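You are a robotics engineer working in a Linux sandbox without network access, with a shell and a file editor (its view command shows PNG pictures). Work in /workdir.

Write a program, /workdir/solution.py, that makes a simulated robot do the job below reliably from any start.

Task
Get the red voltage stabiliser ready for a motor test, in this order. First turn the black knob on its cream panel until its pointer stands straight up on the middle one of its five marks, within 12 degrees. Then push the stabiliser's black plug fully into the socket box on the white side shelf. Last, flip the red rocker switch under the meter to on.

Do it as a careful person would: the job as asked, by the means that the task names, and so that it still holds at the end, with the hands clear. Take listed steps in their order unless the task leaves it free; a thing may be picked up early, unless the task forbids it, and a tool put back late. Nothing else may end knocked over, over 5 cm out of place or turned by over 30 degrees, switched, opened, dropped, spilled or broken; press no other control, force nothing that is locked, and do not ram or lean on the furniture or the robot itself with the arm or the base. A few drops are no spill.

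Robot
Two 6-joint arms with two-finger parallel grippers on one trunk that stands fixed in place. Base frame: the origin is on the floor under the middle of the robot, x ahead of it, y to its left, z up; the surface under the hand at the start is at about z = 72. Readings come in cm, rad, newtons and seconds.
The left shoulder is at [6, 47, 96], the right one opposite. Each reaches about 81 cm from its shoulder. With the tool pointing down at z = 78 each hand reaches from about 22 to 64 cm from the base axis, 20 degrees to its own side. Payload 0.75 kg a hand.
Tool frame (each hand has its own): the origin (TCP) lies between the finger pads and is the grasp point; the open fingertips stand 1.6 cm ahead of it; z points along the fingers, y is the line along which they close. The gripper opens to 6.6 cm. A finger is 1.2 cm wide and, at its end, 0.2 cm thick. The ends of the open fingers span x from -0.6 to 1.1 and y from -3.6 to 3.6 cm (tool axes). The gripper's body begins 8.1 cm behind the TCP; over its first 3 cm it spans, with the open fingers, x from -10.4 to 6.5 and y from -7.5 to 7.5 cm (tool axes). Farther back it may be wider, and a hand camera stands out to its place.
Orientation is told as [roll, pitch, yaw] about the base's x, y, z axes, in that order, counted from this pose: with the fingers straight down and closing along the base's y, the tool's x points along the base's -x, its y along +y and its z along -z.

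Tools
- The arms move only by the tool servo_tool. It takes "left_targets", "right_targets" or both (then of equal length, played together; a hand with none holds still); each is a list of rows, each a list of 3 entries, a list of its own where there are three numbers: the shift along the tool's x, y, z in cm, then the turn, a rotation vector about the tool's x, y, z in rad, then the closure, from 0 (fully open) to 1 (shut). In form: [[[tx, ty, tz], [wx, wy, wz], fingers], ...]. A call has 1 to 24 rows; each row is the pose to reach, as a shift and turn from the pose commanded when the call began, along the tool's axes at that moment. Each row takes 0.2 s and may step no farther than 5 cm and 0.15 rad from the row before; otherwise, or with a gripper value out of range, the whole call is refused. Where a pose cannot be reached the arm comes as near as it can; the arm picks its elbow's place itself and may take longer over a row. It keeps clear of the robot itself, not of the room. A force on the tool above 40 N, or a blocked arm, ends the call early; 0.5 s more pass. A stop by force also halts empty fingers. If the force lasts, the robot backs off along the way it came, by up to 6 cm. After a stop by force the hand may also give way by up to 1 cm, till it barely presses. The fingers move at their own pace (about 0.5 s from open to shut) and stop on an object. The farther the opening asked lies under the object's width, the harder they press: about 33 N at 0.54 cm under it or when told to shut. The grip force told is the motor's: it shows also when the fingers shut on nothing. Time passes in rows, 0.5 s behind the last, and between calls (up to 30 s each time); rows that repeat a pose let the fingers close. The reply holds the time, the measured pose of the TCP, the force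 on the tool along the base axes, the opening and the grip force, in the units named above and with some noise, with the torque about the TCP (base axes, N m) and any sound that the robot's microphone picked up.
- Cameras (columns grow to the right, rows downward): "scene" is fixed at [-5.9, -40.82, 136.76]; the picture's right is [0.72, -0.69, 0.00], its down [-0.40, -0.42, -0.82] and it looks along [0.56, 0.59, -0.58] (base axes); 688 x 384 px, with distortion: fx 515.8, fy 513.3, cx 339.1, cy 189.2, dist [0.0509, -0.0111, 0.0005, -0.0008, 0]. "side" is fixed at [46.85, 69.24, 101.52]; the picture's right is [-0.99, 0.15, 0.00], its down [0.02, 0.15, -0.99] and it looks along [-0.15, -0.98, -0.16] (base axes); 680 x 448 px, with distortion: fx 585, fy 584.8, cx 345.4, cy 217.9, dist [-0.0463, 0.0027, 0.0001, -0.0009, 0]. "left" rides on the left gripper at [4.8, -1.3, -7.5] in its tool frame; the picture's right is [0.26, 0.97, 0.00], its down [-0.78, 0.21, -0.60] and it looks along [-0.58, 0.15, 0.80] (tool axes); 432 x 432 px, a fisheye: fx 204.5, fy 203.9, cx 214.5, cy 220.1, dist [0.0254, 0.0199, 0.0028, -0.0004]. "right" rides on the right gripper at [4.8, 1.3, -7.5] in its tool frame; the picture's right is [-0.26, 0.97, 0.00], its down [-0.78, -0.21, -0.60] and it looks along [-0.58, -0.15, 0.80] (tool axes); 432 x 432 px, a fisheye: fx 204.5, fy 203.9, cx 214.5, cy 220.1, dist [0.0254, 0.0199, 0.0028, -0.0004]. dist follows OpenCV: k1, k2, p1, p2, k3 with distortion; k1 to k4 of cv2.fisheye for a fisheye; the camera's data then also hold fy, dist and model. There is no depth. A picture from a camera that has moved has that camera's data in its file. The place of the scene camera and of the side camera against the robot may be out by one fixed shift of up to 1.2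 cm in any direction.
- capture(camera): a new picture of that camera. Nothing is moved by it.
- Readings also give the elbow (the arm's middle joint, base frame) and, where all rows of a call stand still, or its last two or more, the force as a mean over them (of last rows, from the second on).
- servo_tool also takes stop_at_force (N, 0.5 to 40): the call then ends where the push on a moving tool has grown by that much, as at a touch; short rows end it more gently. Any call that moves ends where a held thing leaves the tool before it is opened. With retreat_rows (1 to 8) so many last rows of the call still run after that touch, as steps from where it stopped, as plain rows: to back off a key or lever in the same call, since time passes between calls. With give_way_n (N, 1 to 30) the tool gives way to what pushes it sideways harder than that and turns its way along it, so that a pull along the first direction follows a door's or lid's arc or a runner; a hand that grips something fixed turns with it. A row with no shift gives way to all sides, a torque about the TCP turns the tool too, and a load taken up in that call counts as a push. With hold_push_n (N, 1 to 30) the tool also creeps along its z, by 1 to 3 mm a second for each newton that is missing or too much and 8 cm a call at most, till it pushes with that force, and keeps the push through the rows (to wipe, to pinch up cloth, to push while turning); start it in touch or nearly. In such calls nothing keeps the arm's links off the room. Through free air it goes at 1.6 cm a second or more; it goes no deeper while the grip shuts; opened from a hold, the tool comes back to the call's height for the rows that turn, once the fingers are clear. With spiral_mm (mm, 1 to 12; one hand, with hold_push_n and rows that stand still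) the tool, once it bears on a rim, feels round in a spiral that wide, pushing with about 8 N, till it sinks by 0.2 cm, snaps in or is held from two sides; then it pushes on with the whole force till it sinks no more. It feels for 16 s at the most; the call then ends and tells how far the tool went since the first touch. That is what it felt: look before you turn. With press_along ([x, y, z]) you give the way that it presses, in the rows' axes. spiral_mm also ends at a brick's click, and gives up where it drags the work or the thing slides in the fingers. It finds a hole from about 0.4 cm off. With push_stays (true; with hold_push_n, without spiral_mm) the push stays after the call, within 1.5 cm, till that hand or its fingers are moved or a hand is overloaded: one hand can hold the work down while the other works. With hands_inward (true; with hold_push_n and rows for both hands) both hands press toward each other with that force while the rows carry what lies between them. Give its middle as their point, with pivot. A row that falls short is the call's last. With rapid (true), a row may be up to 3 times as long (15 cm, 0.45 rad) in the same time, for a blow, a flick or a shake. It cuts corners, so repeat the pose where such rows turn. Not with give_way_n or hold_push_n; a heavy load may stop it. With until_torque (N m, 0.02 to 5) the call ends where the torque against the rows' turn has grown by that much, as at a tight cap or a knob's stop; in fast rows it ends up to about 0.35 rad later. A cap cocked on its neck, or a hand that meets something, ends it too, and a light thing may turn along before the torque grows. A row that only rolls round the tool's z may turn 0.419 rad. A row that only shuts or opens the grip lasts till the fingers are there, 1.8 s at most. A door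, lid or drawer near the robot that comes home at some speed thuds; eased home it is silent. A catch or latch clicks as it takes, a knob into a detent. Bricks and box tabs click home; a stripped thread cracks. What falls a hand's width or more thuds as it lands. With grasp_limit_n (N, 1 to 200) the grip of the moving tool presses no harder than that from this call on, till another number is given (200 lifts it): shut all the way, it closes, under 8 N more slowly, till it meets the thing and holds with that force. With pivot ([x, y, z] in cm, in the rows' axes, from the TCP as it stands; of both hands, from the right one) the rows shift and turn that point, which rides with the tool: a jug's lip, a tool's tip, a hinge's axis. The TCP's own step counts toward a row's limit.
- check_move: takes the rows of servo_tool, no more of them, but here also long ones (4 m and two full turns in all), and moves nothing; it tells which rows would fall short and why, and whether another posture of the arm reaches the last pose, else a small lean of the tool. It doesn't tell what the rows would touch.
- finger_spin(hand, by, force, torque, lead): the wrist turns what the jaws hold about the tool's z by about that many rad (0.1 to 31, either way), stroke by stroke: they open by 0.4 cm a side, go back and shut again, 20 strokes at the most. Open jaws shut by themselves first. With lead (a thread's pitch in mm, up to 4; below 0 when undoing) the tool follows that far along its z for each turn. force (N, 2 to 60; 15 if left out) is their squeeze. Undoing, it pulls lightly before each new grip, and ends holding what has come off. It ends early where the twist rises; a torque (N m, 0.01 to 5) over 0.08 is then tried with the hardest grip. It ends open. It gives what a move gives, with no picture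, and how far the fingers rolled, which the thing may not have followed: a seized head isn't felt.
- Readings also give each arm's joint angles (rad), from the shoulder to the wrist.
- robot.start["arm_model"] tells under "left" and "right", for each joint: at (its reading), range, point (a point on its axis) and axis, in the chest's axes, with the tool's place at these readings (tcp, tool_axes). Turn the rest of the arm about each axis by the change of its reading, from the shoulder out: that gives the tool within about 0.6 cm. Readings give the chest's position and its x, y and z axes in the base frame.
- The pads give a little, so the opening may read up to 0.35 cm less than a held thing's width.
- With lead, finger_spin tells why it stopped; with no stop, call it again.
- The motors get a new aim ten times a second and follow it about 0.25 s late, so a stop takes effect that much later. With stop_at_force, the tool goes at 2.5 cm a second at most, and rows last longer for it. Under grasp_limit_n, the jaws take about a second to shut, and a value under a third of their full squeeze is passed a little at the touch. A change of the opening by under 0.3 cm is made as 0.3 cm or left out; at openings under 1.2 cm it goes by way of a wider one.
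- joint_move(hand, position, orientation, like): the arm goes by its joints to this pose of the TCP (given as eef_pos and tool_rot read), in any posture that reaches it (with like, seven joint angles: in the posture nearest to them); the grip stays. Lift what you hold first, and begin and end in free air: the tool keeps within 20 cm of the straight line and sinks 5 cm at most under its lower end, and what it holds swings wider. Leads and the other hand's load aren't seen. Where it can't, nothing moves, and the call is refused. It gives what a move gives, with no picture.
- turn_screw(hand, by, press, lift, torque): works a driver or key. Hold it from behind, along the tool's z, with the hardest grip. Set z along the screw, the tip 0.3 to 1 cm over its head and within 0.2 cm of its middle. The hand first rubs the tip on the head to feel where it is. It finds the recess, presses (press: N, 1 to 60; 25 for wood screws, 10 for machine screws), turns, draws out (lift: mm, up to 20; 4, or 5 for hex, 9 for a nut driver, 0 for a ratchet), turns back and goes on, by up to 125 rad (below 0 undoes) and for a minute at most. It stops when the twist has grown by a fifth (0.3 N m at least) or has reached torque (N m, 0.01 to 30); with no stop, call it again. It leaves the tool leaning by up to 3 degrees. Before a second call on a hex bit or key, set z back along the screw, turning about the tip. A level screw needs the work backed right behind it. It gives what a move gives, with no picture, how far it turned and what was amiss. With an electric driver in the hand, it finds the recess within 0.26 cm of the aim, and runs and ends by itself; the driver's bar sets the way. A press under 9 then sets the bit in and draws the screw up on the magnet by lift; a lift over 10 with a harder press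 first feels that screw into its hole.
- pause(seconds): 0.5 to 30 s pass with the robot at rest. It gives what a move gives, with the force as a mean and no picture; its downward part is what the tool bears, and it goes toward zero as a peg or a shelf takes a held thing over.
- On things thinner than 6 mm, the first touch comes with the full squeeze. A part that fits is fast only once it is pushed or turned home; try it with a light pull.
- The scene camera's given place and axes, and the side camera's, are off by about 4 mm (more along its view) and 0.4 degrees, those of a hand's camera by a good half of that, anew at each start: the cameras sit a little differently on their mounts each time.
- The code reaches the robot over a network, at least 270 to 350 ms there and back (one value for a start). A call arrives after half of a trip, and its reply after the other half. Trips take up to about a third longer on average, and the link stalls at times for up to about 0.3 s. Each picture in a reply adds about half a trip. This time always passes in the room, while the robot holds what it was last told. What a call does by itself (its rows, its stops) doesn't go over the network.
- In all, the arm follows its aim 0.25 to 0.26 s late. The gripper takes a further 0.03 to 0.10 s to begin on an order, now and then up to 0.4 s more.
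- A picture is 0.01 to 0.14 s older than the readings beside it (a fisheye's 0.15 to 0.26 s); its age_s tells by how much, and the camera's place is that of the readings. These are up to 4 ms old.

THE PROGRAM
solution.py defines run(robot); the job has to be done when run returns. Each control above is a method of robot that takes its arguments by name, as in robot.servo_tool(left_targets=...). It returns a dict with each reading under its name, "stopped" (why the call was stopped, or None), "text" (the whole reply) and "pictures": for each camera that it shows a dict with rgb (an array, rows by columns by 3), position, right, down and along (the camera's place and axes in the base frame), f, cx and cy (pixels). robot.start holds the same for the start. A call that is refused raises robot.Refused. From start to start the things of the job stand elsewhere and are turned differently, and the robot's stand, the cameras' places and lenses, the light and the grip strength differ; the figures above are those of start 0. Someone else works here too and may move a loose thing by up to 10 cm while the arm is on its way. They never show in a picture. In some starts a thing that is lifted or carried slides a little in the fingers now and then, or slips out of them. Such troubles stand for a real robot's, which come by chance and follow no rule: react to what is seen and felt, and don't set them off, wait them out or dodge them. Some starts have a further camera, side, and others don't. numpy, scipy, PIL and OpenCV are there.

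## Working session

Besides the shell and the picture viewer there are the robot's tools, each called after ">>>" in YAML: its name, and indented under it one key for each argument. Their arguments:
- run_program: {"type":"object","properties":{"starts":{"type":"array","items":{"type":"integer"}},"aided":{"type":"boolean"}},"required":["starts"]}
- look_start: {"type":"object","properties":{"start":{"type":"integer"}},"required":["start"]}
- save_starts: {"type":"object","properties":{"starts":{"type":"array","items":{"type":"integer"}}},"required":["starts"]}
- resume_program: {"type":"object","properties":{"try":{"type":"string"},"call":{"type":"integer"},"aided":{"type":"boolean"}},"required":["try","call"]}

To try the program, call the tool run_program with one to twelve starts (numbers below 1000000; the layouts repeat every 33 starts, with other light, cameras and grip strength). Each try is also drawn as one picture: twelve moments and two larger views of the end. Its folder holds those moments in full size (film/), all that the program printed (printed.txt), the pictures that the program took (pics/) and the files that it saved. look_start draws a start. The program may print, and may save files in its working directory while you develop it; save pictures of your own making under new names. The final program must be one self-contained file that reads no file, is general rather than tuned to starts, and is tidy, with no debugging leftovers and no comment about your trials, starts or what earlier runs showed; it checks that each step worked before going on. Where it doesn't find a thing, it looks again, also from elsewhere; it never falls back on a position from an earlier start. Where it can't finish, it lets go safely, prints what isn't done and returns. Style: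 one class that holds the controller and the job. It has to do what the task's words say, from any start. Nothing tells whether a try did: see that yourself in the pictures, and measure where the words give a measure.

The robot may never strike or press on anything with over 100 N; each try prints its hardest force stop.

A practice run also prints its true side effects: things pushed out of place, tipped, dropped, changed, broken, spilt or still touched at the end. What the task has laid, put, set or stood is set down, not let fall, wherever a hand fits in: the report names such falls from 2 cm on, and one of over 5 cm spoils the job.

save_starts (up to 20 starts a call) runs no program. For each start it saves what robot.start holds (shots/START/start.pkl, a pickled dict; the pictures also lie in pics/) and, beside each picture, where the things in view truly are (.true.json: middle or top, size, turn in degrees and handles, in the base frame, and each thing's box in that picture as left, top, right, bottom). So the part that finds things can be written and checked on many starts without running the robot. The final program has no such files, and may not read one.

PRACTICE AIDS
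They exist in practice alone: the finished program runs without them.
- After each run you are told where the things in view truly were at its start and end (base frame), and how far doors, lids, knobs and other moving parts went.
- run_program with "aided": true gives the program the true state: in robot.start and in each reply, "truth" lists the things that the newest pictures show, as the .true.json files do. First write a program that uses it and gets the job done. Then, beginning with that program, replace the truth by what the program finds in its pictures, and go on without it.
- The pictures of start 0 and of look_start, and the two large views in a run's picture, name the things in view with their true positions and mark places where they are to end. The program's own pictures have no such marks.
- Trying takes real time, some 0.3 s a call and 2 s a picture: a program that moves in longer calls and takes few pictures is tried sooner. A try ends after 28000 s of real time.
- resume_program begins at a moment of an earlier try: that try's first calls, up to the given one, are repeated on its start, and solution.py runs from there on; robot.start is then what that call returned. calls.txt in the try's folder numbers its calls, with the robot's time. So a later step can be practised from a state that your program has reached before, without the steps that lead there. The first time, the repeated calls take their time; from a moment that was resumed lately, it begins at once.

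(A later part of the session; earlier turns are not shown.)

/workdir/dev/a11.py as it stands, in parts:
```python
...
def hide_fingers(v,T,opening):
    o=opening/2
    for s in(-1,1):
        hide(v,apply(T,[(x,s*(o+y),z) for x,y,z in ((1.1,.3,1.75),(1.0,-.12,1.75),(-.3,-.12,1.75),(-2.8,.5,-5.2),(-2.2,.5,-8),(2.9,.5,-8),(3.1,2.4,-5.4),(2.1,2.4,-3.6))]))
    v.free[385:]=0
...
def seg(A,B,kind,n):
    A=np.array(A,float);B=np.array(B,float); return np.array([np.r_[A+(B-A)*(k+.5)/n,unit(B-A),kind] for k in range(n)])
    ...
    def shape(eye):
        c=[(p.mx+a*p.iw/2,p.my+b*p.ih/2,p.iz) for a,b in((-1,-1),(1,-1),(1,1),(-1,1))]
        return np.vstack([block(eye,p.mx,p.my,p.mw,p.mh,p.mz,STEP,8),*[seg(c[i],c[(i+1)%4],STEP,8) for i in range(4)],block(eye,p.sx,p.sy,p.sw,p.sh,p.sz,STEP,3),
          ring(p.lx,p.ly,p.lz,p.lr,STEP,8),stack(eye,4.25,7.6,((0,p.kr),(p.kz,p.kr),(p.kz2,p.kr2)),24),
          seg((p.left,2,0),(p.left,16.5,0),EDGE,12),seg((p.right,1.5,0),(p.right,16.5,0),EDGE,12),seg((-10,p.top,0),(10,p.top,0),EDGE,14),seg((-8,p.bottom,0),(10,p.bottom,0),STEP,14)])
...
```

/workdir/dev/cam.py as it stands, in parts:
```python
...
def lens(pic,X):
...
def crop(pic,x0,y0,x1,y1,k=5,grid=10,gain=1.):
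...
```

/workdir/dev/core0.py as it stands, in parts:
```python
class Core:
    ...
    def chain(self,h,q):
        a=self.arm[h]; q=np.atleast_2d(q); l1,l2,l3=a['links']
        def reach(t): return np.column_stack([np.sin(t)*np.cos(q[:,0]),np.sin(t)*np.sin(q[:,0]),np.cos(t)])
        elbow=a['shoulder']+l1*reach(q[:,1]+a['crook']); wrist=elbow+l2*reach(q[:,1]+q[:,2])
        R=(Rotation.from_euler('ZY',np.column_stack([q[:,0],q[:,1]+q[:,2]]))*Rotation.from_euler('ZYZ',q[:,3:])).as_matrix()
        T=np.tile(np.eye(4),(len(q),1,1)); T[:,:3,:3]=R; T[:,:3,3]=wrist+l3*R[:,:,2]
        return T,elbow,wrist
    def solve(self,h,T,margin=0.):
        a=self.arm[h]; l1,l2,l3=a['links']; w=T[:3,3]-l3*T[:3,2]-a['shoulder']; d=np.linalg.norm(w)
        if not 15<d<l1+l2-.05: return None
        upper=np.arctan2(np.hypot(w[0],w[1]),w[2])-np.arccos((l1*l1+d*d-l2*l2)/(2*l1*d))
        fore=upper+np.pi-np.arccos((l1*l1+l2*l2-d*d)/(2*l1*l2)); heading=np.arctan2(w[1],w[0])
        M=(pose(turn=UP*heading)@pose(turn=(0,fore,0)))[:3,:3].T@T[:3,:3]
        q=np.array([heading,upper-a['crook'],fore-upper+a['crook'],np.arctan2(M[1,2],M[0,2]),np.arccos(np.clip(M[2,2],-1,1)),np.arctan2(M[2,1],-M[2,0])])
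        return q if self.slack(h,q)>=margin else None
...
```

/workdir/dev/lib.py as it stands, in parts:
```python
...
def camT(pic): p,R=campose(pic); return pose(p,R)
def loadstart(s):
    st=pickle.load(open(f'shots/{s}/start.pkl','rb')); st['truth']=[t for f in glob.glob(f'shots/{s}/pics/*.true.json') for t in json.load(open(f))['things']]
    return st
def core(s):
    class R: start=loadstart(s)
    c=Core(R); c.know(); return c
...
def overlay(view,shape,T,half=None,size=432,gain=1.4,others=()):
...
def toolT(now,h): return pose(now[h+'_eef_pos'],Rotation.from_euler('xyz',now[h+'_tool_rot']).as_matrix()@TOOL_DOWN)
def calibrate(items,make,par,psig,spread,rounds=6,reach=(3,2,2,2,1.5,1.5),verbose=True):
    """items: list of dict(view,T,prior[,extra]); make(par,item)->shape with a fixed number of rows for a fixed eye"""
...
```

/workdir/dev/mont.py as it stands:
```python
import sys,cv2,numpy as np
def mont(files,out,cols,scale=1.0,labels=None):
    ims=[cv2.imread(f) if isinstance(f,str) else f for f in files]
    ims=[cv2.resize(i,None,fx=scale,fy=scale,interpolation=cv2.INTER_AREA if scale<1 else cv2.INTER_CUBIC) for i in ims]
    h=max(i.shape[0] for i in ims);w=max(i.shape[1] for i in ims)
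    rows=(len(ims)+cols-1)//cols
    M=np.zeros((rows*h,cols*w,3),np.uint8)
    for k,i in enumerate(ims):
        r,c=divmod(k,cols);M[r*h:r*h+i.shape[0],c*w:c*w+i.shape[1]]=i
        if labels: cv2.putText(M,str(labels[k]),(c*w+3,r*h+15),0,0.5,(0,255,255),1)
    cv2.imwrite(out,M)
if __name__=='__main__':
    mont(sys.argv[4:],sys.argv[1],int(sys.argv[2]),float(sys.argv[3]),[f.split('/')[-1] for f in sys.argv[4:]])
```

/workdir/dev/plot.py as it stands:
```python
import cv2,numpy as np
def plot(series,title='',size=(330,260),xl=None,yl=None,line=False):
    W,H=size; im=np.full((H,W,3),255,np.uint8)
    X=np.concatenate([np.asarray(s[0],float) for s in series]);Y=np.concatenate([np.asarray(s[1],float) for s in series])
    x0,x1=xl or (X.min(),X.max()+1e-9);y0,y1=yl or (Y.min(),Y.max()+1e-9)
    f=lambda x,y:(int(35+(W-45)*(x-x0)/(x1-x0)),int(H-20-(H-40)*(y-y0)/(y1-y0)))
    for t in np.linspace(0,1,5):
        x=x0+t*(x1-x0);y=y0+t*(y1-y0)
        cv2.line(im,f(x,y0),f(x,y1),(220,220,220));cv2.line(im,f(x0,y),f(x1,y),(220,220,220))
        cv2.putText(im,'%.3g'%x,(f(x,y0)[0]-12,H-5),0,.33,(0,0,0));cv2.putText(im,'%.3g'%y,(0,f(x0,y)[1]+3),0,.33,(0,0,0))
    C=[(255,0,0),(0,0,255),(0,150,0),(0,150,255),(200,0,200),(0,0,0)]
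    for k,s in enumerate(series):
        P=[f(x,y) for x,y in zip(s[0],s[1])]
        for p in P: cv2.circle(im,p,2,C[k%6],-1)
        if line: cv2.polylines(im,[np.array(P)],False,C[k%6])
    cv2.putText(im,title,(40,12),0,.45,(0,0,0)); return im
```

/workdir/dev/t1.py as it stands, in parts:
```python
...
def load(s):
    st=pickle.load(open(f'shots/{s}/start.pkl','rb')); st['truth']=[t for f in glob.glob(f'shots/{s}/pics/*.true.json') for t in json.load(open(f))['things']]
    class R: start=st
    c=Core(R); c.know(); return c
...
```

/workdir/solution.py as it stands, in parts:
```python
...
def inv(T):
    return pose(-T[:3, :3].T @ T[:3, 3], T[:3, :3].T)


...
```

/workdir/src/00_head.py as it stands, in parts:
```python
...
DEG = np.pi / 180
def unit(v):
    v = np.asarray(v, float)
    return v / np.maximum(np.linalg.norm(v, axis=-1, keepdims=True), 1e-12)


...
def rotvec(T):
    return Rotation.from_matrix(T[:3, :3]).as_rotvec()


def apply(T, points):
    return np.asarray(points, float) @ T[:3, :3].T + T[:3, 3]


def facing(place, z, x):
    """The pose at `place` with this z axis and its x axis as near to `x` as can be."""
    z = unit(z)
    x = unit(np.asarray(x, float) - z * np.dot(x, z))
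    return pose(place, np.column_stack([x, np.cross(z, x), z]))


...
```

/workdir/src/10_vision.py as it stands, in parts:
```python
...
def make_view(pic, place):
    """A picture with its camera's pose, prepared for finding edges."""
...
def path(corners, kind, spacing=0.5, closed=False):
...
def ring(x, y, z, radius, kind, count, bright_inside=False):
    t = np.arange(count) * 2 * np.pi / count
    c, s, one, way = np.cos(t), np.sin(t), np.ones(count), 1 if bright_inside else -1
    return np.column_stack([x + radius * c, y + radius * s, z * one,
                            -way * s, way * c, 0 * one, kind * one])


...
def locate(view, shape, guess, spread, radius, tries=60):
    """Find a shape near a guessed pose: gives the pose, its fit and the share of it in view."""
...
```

View /workdir/dev/m.png

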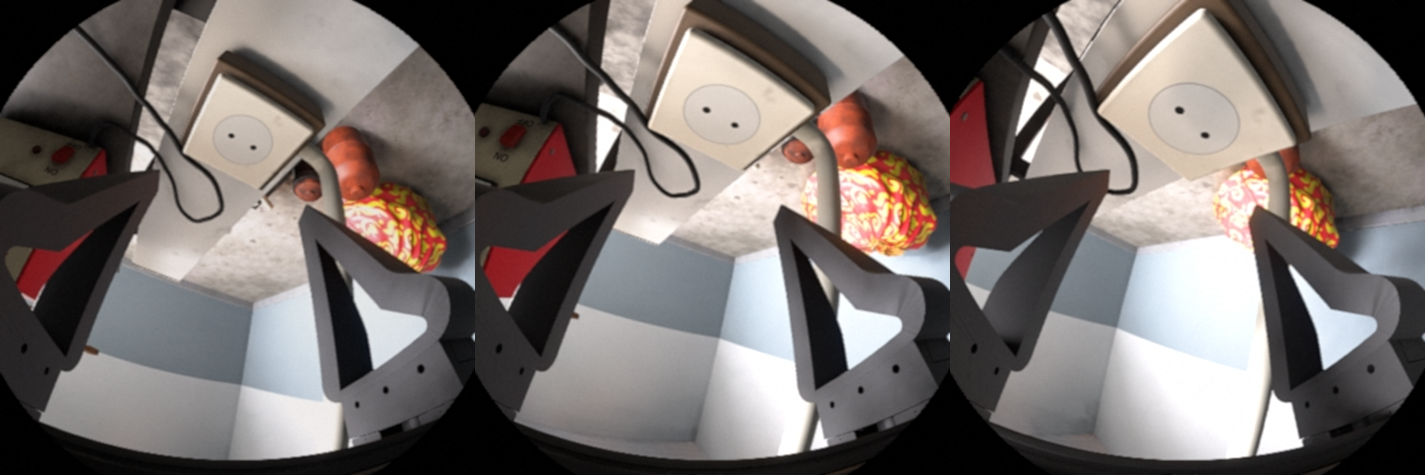

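```bash
cd /workdir && cat > dev/a14.py <<'EOF'
exec(open('dev/a11.py').read().split("def block")[0])
exec("def seg"+open('dev/a11.py').read().split("def seg")[1].split("def stack")[0])
np.set_printoptions(precision=2,suppress=True,linewidth=170)
c=core(3); L=pickle.load(open(f'runs/005_start3/log.pkl','rb'))
def make(par,I):
    w,h,zr,r,hx,hr,ox,oy,zh=par
    cs=[(a*w/2,b*h/2,0) for a,b in((-1,-1),(1,-1),(1,1),(-1,1))]
    rows=np.vstack([*[seg(cs[i],cs[(i+1)%4],EDGE,12) for i in range(4)],ring(ox,oy,zr,r,LINE,32),ring(ox+hx,oy,zh,hr,STEP,8),ring(ox-hx,oy,zh,hr,STEP,8)])
    return lambda eye:rows
par=np.array([8.3,8.3,0,2.4,1.0,.23,0,0,0]); items=[]
for i in (24,26,28):
    l=L[i]; v=make_view(l['pic'],camT(l['pic'])); hide_fingers(v,toolT(l['now'],l['cam']),6.6)
    r=locate(v,make(par,0),c.socket,[2]*3+[.08]*3,60); print(r[1:],r[0][:3,3]); items.append(dict(view=v,T=r[0],prior=r[0]))
par,sd=calibrate(items,make,par,[.3,.3,.3,.3,.2,.1,.1,.1,.3],[2]*3+[.1]*3,8)
print(par,sd)
mont([overlay(I['view'],make(par,I),I['T'],size=480,gain=1) for I in items],'dev/m.png',3)
I=[]
for run,s,ids in (('005_start3',3,(33,35,37,39)),('005_start2',2,(31,33,35,37))):
    c=core(s); L=pickle.load(open(f'runs/{run}/log.pkl','rb'))
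    print([(i,l['what']) for i,l in enumerate(L) if l['tag']=='look' and l['what']=='plug'])
    for i,l in enumerate(L):
      if l['tag']=='look' and l['what']=='plug':
        p=l['pic']; uv=lens(p,apply(inv(camT(p)),c.plug[:3,3])); I.append(crop(p,int(uv[0])-60,int(uv[1])-60,int(uv[0])+60,int(uv[1])+60,3,0,1.8))
mont(I[:15],'dev/m2.png',5,.8)
EOF
python dev/a14.py
```

```text
(np.float64(0.7139792782860445), np.float64(1.0)) [60.22  9.98 73.26]
(np.float64(0.6986982302826868), np.float64(1.0)) [59.95  9.73 73.29]
(np.float64(0.573139818236618), np.float64(1.0)) [60.02  9.51 73.68]
0 quality [0.57 0.66] step 0.039
1 quality [0.6 0.7] step 0.023
2 quality [0.61 0.72] step 0.019
3 quality [0.62 0.72] step 0.014
4 quality [0.63 0.72] step 0.015
5 quality [0.63 0.73] step 0.04
6 quality [0.64 0.77] step 0.016
7 quality [0.64 0.77] step 0.008
[ 8.27  8.28  0.01  2.46  1.06  0.19  0.07 -0.05  0.01] [0.2  0.2  0.06 0.06 0.03 0.01 0.02 0.05 0.06]
[(15, 'plug'), (30, 'plug'), (32, 'plug'), (34, 'plug'), (36, 'plug'), (38, 'plug'), (41, 'plug'), (43, 'plug')]
[(16, 'plug'), (28, 'plug'), (30, 'plug'), (32, 'plug'), (35, 'plug'), (37, 'plug')]
```

View /workdir/dev/m.png

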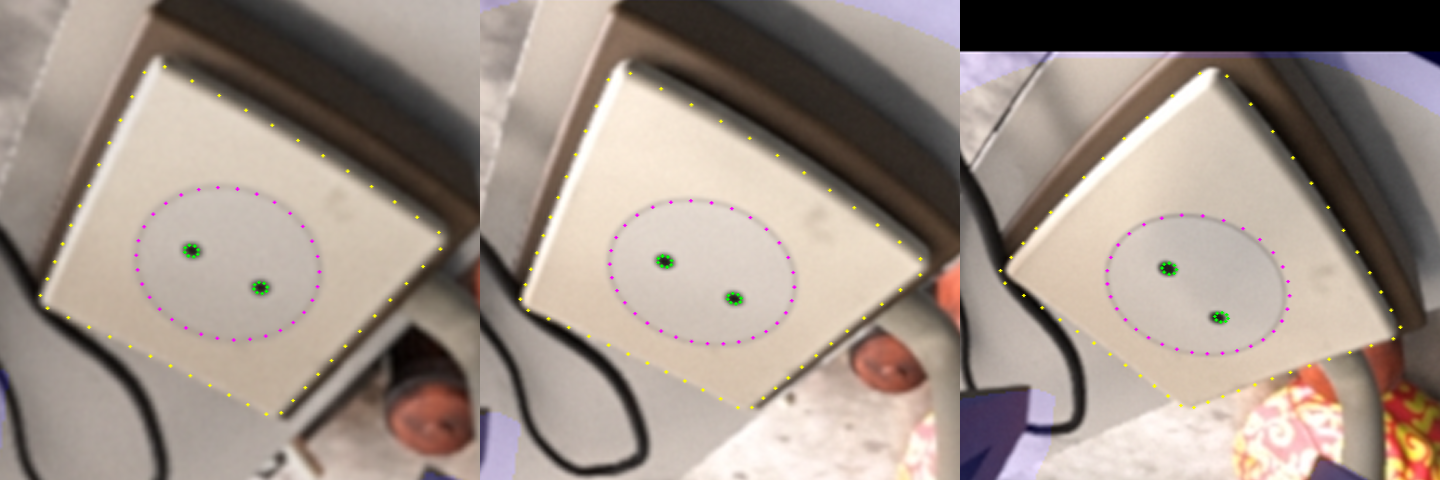

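View /workdir/dev/m2.png

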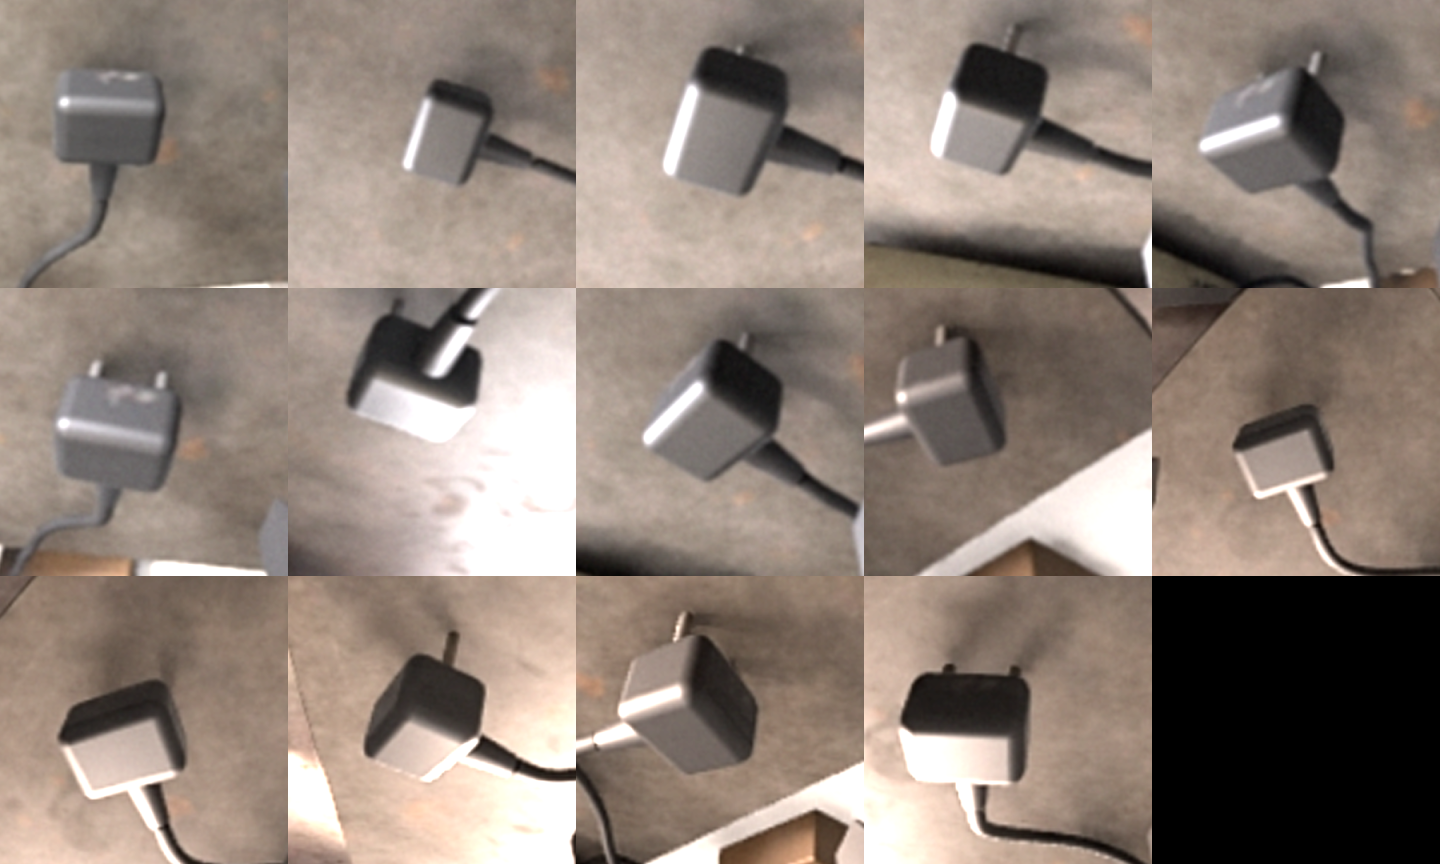

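```bash
cd /workdir && cat > dev/a15.py <<'EOF'
exec(open('dev/lib.py').read())
from plot import plot
np.set_printoptions(precision=1,suppress=True,linewidth=170)
S=[[[],[],[],[]] for j in range(6)]; G=[[[],[],[],[]] for j in range(6)]
for k,(run,s) in enumerate((('005_start3',3),('005_start2',2))):
    c=core(s); L=pickle.load(open(f'runs/{run}/log.pkl','rb'))
    for l in L:
        if l['tag']!='move' or any(p is None for p in l['path']): continue
        h=l['h']; P=np.array([l['q0']]+l['path'])
        if np.abs(P[-1]-P[-3]).max()>1e-6: continue
        q=c.solve(h,toolT(l['now'],h),-1); d=P[-1]-P[max(0,len(P)-7)]
        T,e,w=c.chain(h,q); r=np.linalg.norm((w[0]-c.arm[h]['shoulder'])[:2])
        for j in range(6):
            S[j][2*k+(h=='left')].append((np.clip(d[j],-.15,.15),1e3*(P[-1,j]-q[j]))); G[j][2*k+(h=='left')].append((r,1e3*(P[-1,j]-q[j])))
mont([plot([np.array(x).T for x in S[j]],'j%d'%j) for j in range(6)]+[plot([np.array(x).T for x in G[j]],'j%d vs r'%j) for j in (1,2)],'dev/m.png',4)
EOF
python dev/a15.py
```

```text
(no output)
```

View /workdir/dev/m.png

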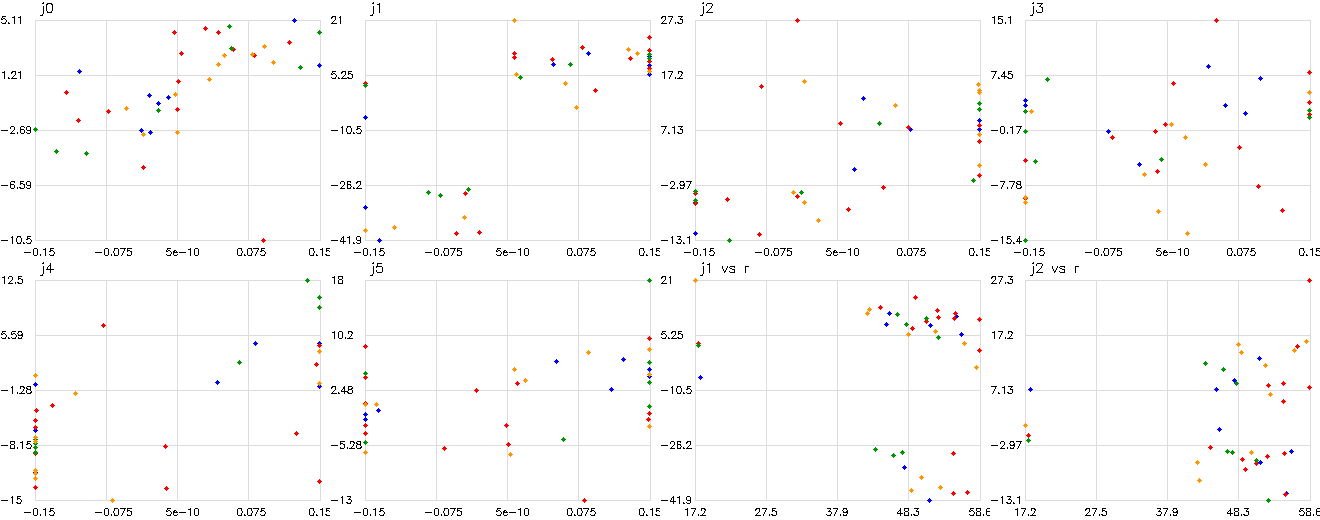

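```bash
cd /workdir && cat > dev/t2.py <<'EOF'
exec(open('dev/lib.py').read())
np.set_printoptions(precision=2,suppress=True,linewidth=170)
c=core(0); print(c.arm['left']); print(c.arm['right'])
def sols(h,T):
    q=c.solve(h,T,-9)
    if q is None: return []
    w=lambda a:(a+np.pi)%(2*np.pi)-np.pi
    q2=q.copy(); q2[3]=w(q[3]+np.pi); q2[4]=-q[4]; q2[5]=w(q[5]+np.pi); R=c.arm[h]['range']
    return [x for x in (q,q2) if min((x-R[:,0]).min(),(R[:,1]-x).min(),(x[2]-c.arm[h]['crook']-.15)/2)>.05]
# left arm, tilt 35: for radius r, which azimuths (relative to radial) work
for tilt in (20,35,50):
  print('tilt',tilt)
  for r in (25,30,35,40,45,50,55,58,61,64,67,70,73,76):
    out=''
    for az in range(0,181,10):
        a=az*DEG; z=np.array([np.sin(tilt*DEG)*np.cos(a),np.sin(tilt*DEG)*np.sin(a),-np.cos(tilt*DEG)]); 
        ch=''
        for sg in (1,-1):
            S=sols('left',facing((6+r,47,75.6),z,-sg*np.array([np.cos(a),np.sin(a),0])))
            ch+='.' if not S else 's' if abs(S[0][4])<.15 else '+' if S[0][4]>0 else '-'
        out+=ch+' '
    print(r,out)
EOF
python dev/t2.py
```

```text
{'sign': array([-1.,  1.,  1., -1.,  1., -1.]), 'shoulder': array([ 5.99, 47.02, 96.01]), 'links': [np.float64(30.587502349816013), np.float64(29.9989833161059), np.float64(19.97210554748799)], 'crook': np.float64(0.19601764018335271), 'range': array([[-3.05,  3.05],
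       [-1.82,  1.22],
       [ 0.03,  3.11],
       [-3.05,  3.05],
       [-1.83,  2.2 ],
       [-3.05,  3.05]])}
{'sign': array([1., 1., 1., 1., 1., 1.]), 'shoulder': array([  5.99, -46.98,  96.01]), 'links': [np.float64(30.58716233977909), np.float64(29.992522401425322), np.float64(19.981233695645525)], 'crook': np.float64(0.19600670249081645), 'range': array([[-3.05,  3.05],
       [-1.82,  1.22],
       [ 0.03,  3.11],
       [-3.05,  3.05],
       [-1.83,  2.2 ],
       [-3.05,  3.05]])}
tilt 20
25 -. ++ ++ ++ ++ ++ ++ ++ ++ ++ ++ ++ ++ ++ ++ ++ ++ .+ .+ 
30 s. ss ss ++ ++ ++ ++ ++ ++ ++ ++ ++ ++ ++ ++ ++ ++ .+ .+ 
35 s. ss ++ ++ ++ ++ ++ ++ ++ ++ ++ ++ ++ ++ ++ ++ ++ .+ .+ 
40 +. ++ ++ ++ ++ ++ ++ ++ ++ ++ ++ ++ ++ ++ ++ ++ ++ .+ .+ 
45 +. ++ ++ ++ ++ ++ ++ ++ ++ ++ ++ ++ ++ ++ ++ ++ ++ .+ .+ 
50 +. ++ ++ ++ ++ ++ ++ ++ ++ ++ ++ ++ ++ ++ ++ ++ ++ ++ .+ 
55 +. ++ ++ ++ ++ ++ ++ ++ ++ ++ ++ ++ ++ .. .. .. .. .. .. 
58 +. ++ ++ ++ ++ ++ ++ ++ ++ ++ .. .. .. .. .. .. .. .. .. 
61 +. ++ ++ ++ ++ ++ ++ .. .. .. .. .. .. .. .. .. .. .. .. 
64 +. ++ ++ ++ .. .. .. .. .. .. .. .. .. .. .. .. .. .. .. 
67 .. .. .. .. .. .. .. .. .. .. .. .. .. .. .. .. .. .. .. 
70 .. .. .. .. .. .. .. .. .. .. .. .. .. .. .. .. .. .. .. 
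73 .. .. .. .. .. .. .. .. .. .. .. .. .. .. .. .. .. .. .. 
76 .. .. .. .. .. .. .. .. .. .. .. .. .. .. .. .. .. .. .. 
tilt 35
25 .. .. -+ -+ -+ ++ ++ ++ ++ ++ ++ ++ ++ ++ ++ ++ -+ .+ .+ 
30 -. -+ -+ ++ ++ ++ ++ ++ ++ ++ ++ ++ ++ ++ ++ ++ ++ .+ .+ 
35 -. ++ ++ ++ ++ ++ ++ ++ ++ ++ ++ ++ ++ ++ ++ ++ ++ .+ .+ 
40 -. ++ ++ ++ ++ ++ ++ ++ ++ ++ ++ ++ ++ ++ ++ ++ ++ .+ .+ 
45 -. ++ ++ ++ ++ ++ ++ ++ ++ ++ ++ ++ ++ ++ ++ ++ ++ .+ .+ 
50 s. ss ++ ++ ++ ++ ++ ++ ++ ++ ++ ++ ++ ++ .. .. .. .. .. 
55 s. ++ ++ ++ ++ ++ ++ ++ ++ ++ ++ .. .. .. .. .. .. .. .. 
58 +. ++ ++ ++ ++ ++ ++ ++ ++ .. .. .. .. .. .. .. .. .. .. 
61 +. ++ ++ ++ ++ ++ ++ ++ .. .. .. .. .. .. .. .. .. .. .. 
64 +. ++ ++ ++ ++ ++ .. .. .. .. .. .. .. .. .. .. .. .. .. 
67 +. ++ ++ ++ .. .. .. .. .. .. .. .. .. .. .. .. .. .. .. 
70 .. .. .. .. .. .. .. .. .. .. .. .. .. .. .. .. .. .. .. 
73 .. .. .. .. .. .. .. .. .. .. .. .. .. .. .. .. .. .. .. 
76 .. .. .. .. .. .. .. .. .. .. .. .. .. .. .. .. .. .. .. 
tilt 50
25 .. .. .. ++ ++ -+ -+ ++ ++ ++ ++ ++ ++ ++ ++ ++ -+ .+ .+ 
30 -. -+ -+ -+ -+ -+ ++ ++ ++ ++ ++ ++ ++ ++ ++ ++ ++ .+ .+ 
35 -. -+ -+ -+ ++ ++ ++ ++ ++ ++ ++ ++ ++ ++ ++ ++ ++ .+ .+ 
40 -. -+ -+ ++ ++ ++ ++ ++ ++ ++ ++ ++ ++ ++ ++ ++ ++ .+ .+ 
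45 -. -+ ++ ++ ++ ++ ++ ++ ++ ++ ++ ++ ++ ++ .. .. .. .. .. 
50 -. ++ ++ ++ ++ ++ ++ ++ ++ ++ ++ .. .. .. .. .. .. .. .. 
55 -. ++ ++ ++ ++ ++ ++ ++ ++ .. .. .. .. .. .. .. .. .. .. 
58 -. ++ ++ ++ ++ ++ ++ ++ .. .. .. .. .. .. .. .. .. .. .. 
61 -. ++ ++ ++ ++ ++ ++ .. .. .. .. .. .. .. .. .. .. .. .. 
64 s. ++ ++ ++ ++ ++ .. .. .. .. .. .. .. .. .. .. .. .. .. 
67 s. ++ ++ ++ ++ .. .. .. .. .. .. .. .. .. .. .. .. .. .. 
70 s. ++ ++ .. .. .. .. .. .. .. .. .. .. .. .. .. .. .. .. 
73 .. .. .. .. .. .. .. .. .. .. .. .. .. .. .. .. .. .. .. 
76 .. .. .. .. .. .. .. .. .. .. .. .. .. .. .. .. .. .. .. 
```

```bash
cd /workdir && python - <<'EOF'
import sys; sys.path.insert(0,'dev')
exec(open('dev/lib.py').read())
I=[];lab=[]
for s in (1,3,9,13,15,17,22,26):
    st=loadstart(s)
    P=st['pictures']
    I.append(np.hstack([cv2.resize(P[c]['rgb'][...,::-1],None,fx=200/P[c]['rgb'].shape[0],fy=200/P[c]['rgb'].shape[0],interpolation=cv2.INTER_AREA) for c in ('scene','left','right')])); lab.append(s)
mont(I,'dev/m.png',2,1,lab)
EOF
```

```text
(no output)
```

View /workdir/dev/m.png

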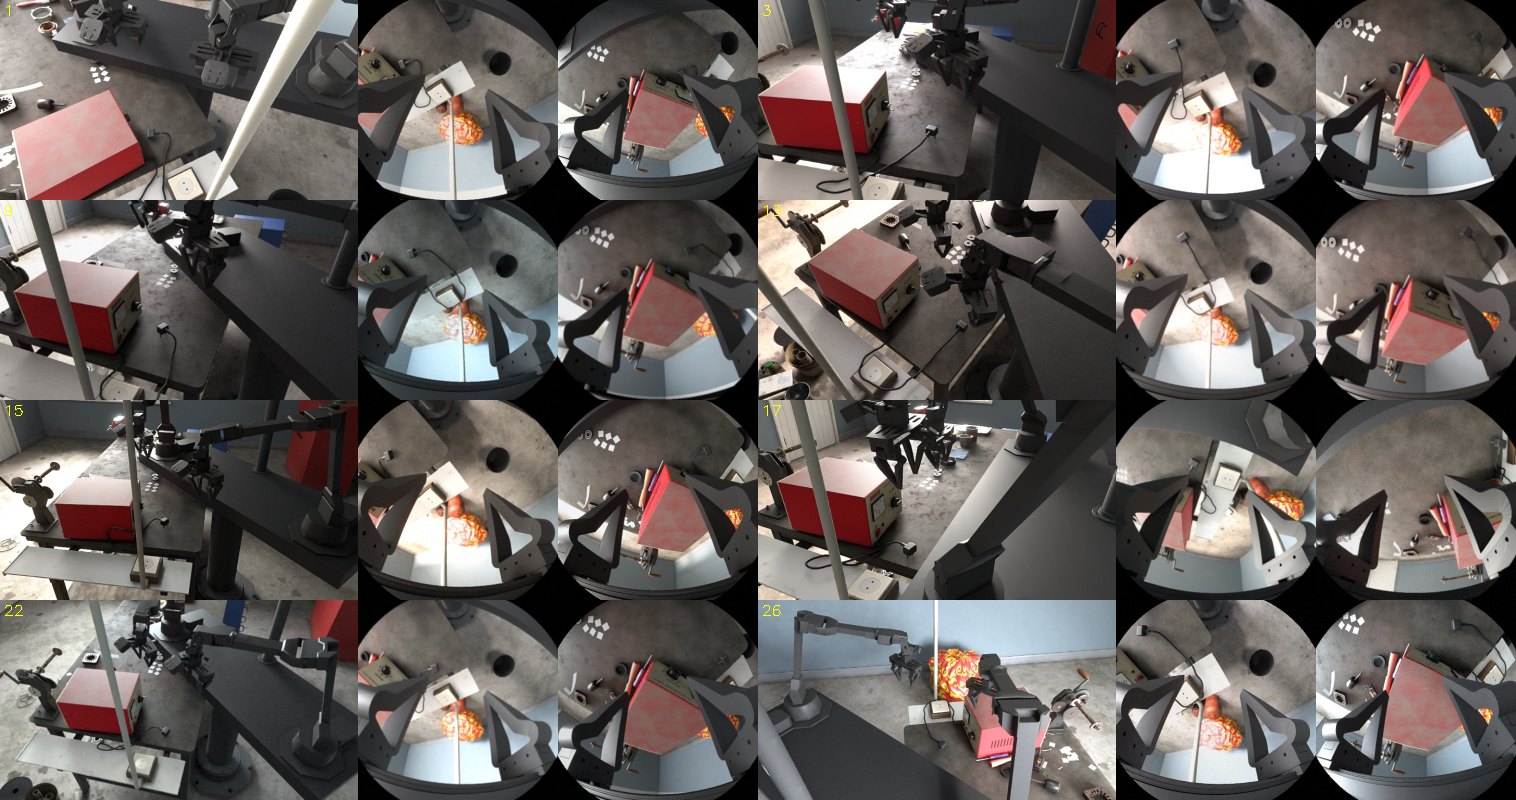

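```bash
cd /workdir && cat > dev/a16.py <<'EOF'
exec(open('dev/a11.py').read().split("def block")[0])
np.set_printoptions(precision=2,suppress=True,linewidth=170)
def rod(eye,axis,centres,radii,stations):
    """outline of the hull of round rods along an axis"""
    across=[(axis+1)%3,(axis+2)%3]; way=np.asarray(centres,float)-eye[across]; far=np.linalg.norm(way,axis=1)
    mean=way.mean(0); bearing=np.arctan2(mean[0]*way[:,1]-mean[1]*way[:,0],way@mean)
    if np.ptp(bearing)>2.4 or far.min()<1.2*np.max(radii): return np.zeros((0,7))
    rows=[]
    for side in(-1,1):
        k=(side*bearing+np.max(radii)/far).argmax(); t=np.arctan2(way[k,1],way[k,0])+side*(np.pi/2+np.arcsin(np.mean(radii)/far[k]))
        P=np.zeros((len(stations),3)); P[:,axis]=stations; P[:,across]=centres[k]+np.outer(np.broadcast_to(radii,len(stations)),(np.cos(t),np.sin(t)))
        rows+=[np.r_[p,unit(P[-1]-P[0]),EDGE] for p in P]
    return np.array(rows)
def make(par,I=None):
    hx,hy,hz,r,r0,r1,cz,px,pr,py,pl=par; half=np.array([hx,hy,hz])
    def shape(eye):
        rows=[]
        for a in range(3):
            b,c=half[(a+1)%3]-r,half[(a+2)%3]-r
            rows.append(rod(eye,a,[(b,c),(b,-c),(-b,c),(-b,-c)],r,np.linspace(-1,1,9 if a==0 else 6)*(half[a]-r)))
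        more=np.vstack([rod(eye,1,[(cz,0)],np.linspace(r0,r1,6),np.linspace(-1.4,-3.1,6))]+[rod(eye,2,[(x,py)],pr,np.linspace(-1.3,-2.7,5)) for x in(-px,px)]+[np.array([[x,py,-pl,1,0,0,EDGE] for x in(-px,px)])])
        ray=more[:,None,:3]+np.linspace(0,5,21)[:,None]*unit(eye-more[:,:3])[:,None]
        return np.vstack(rows+[more[(np.abs(ray)-[1.7,1.15,1.1]).max(2).min(1)>0.05]])
    return shape
par=np.array([1.7,1.15,1.05,.35,.42,.28,0,1.05,.2,0,2.95])
if __name__=='__main__':
  items=[]
  for run,s in (('005_start3',3),('005_start2',2)):
    c=core(s); L=pickle.load(open(f'runs/{run}/log.pkl','rb'))
    for i,l in enumerate(L):
      if l['tag']=='look' and l['what']=='plug':
        v=make_view(l['pic'],camT(l['pic'])); hide_fingers(v,toolT(l['now'],l['cam']),6.6)
        r=locate(v,make(par),c.plug,[1.2]*3+[.1]*3,50); v.maps=None; print(s,i,np.round(r[1:],2),r[0][:3,3]-c.plug[:3,3],rotvec(inv(c.plug)@r[0])/DEG); items.append(dict(view=v,T=r[0],prior=r[0]))
  par,sd=calibrate(items,make,par,[.002,.2,.2,.2,.1,.1,.2,.1,.1,.2,.2],[2]*3+[.1]*3,8,verbose=False)
  print(par,sd,np.round([I['q'] for I in items],2))
  mont([overlay(I['view'],make(par,I),I['T'],size=280,gain=1.7) for I in items],'dev/m.png',5)
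EOF
python dev/a16.py
```

```text
3 15 [0.62 1.  ] [-0.09 -1.58 -0.54] [ 2.62 -1.33 -4.4 ]
3 30 [0.72 1.  ] [-0.02  0.7  -0.13] [ 5.08  2.68 -4.03]
3 32 [0.73 1.  ] [-0.13  0.37 -0.55] [-2.96 -1.16 -1.63]
3 34 [0.7 1. ] [-1.17  0.15 -0.46] [-0.42 -2.95 -8.77]
3 36 [0.59 1.  ] [-0.85 -0.61  0.33] [-6.26  0.85 -0.67]
3 38 [0.6 1. ] [ 0.49 -0.65  0.  ] [-5.2   1.   -2.91]
3 41 [0.62 1.  ] [ 0.76  1.66 -0.36] [ 0.95 -1.6  -1.58]
3 43 [0.65 1.  ] [-0.63 -0.06 -0.21] [-1.31 -3.66 -5.23]
2 16 [0.62 1.  ] [ 0.32 -1.86 -0.56] [ 3.46  2.31 -1.6 ]
2 28 [0.78 1.  ] [ 0.14 -0.89 -0.47] [ 3.33 -3.17  5.04]
2 30 [0.87 1.  ] [-0.07 -0.9  -0.21] [ 5.89 -1.44  4.05]
2 32 [0.83 1.  ] [-0.42 -0.2  -0.13] [-2.51 -3.03  3.52]
2 35 [0.72 1.  ] [-0.49 -1.19  0.52] [-1.1   2.27  0.73]
2 37 [0.71 1.  ] [-0.17 -1.27  0.01] [ 0.87 -0.72  3.6 ]
[ 1.7   1.14  1.05  0.27  0.42  0.27  0.01  1.04  0.22 -0.04  3.  ] [0.   0.01 0.02 0.06 0.02 0.01 0.03 0.02 0.01 0.03 0.08] [0.6  0.69 0.74 0.73 0.59 0.55 0.6  0.67 0.63 0.78 0.87 0.79 0.71 0.7 ]
```

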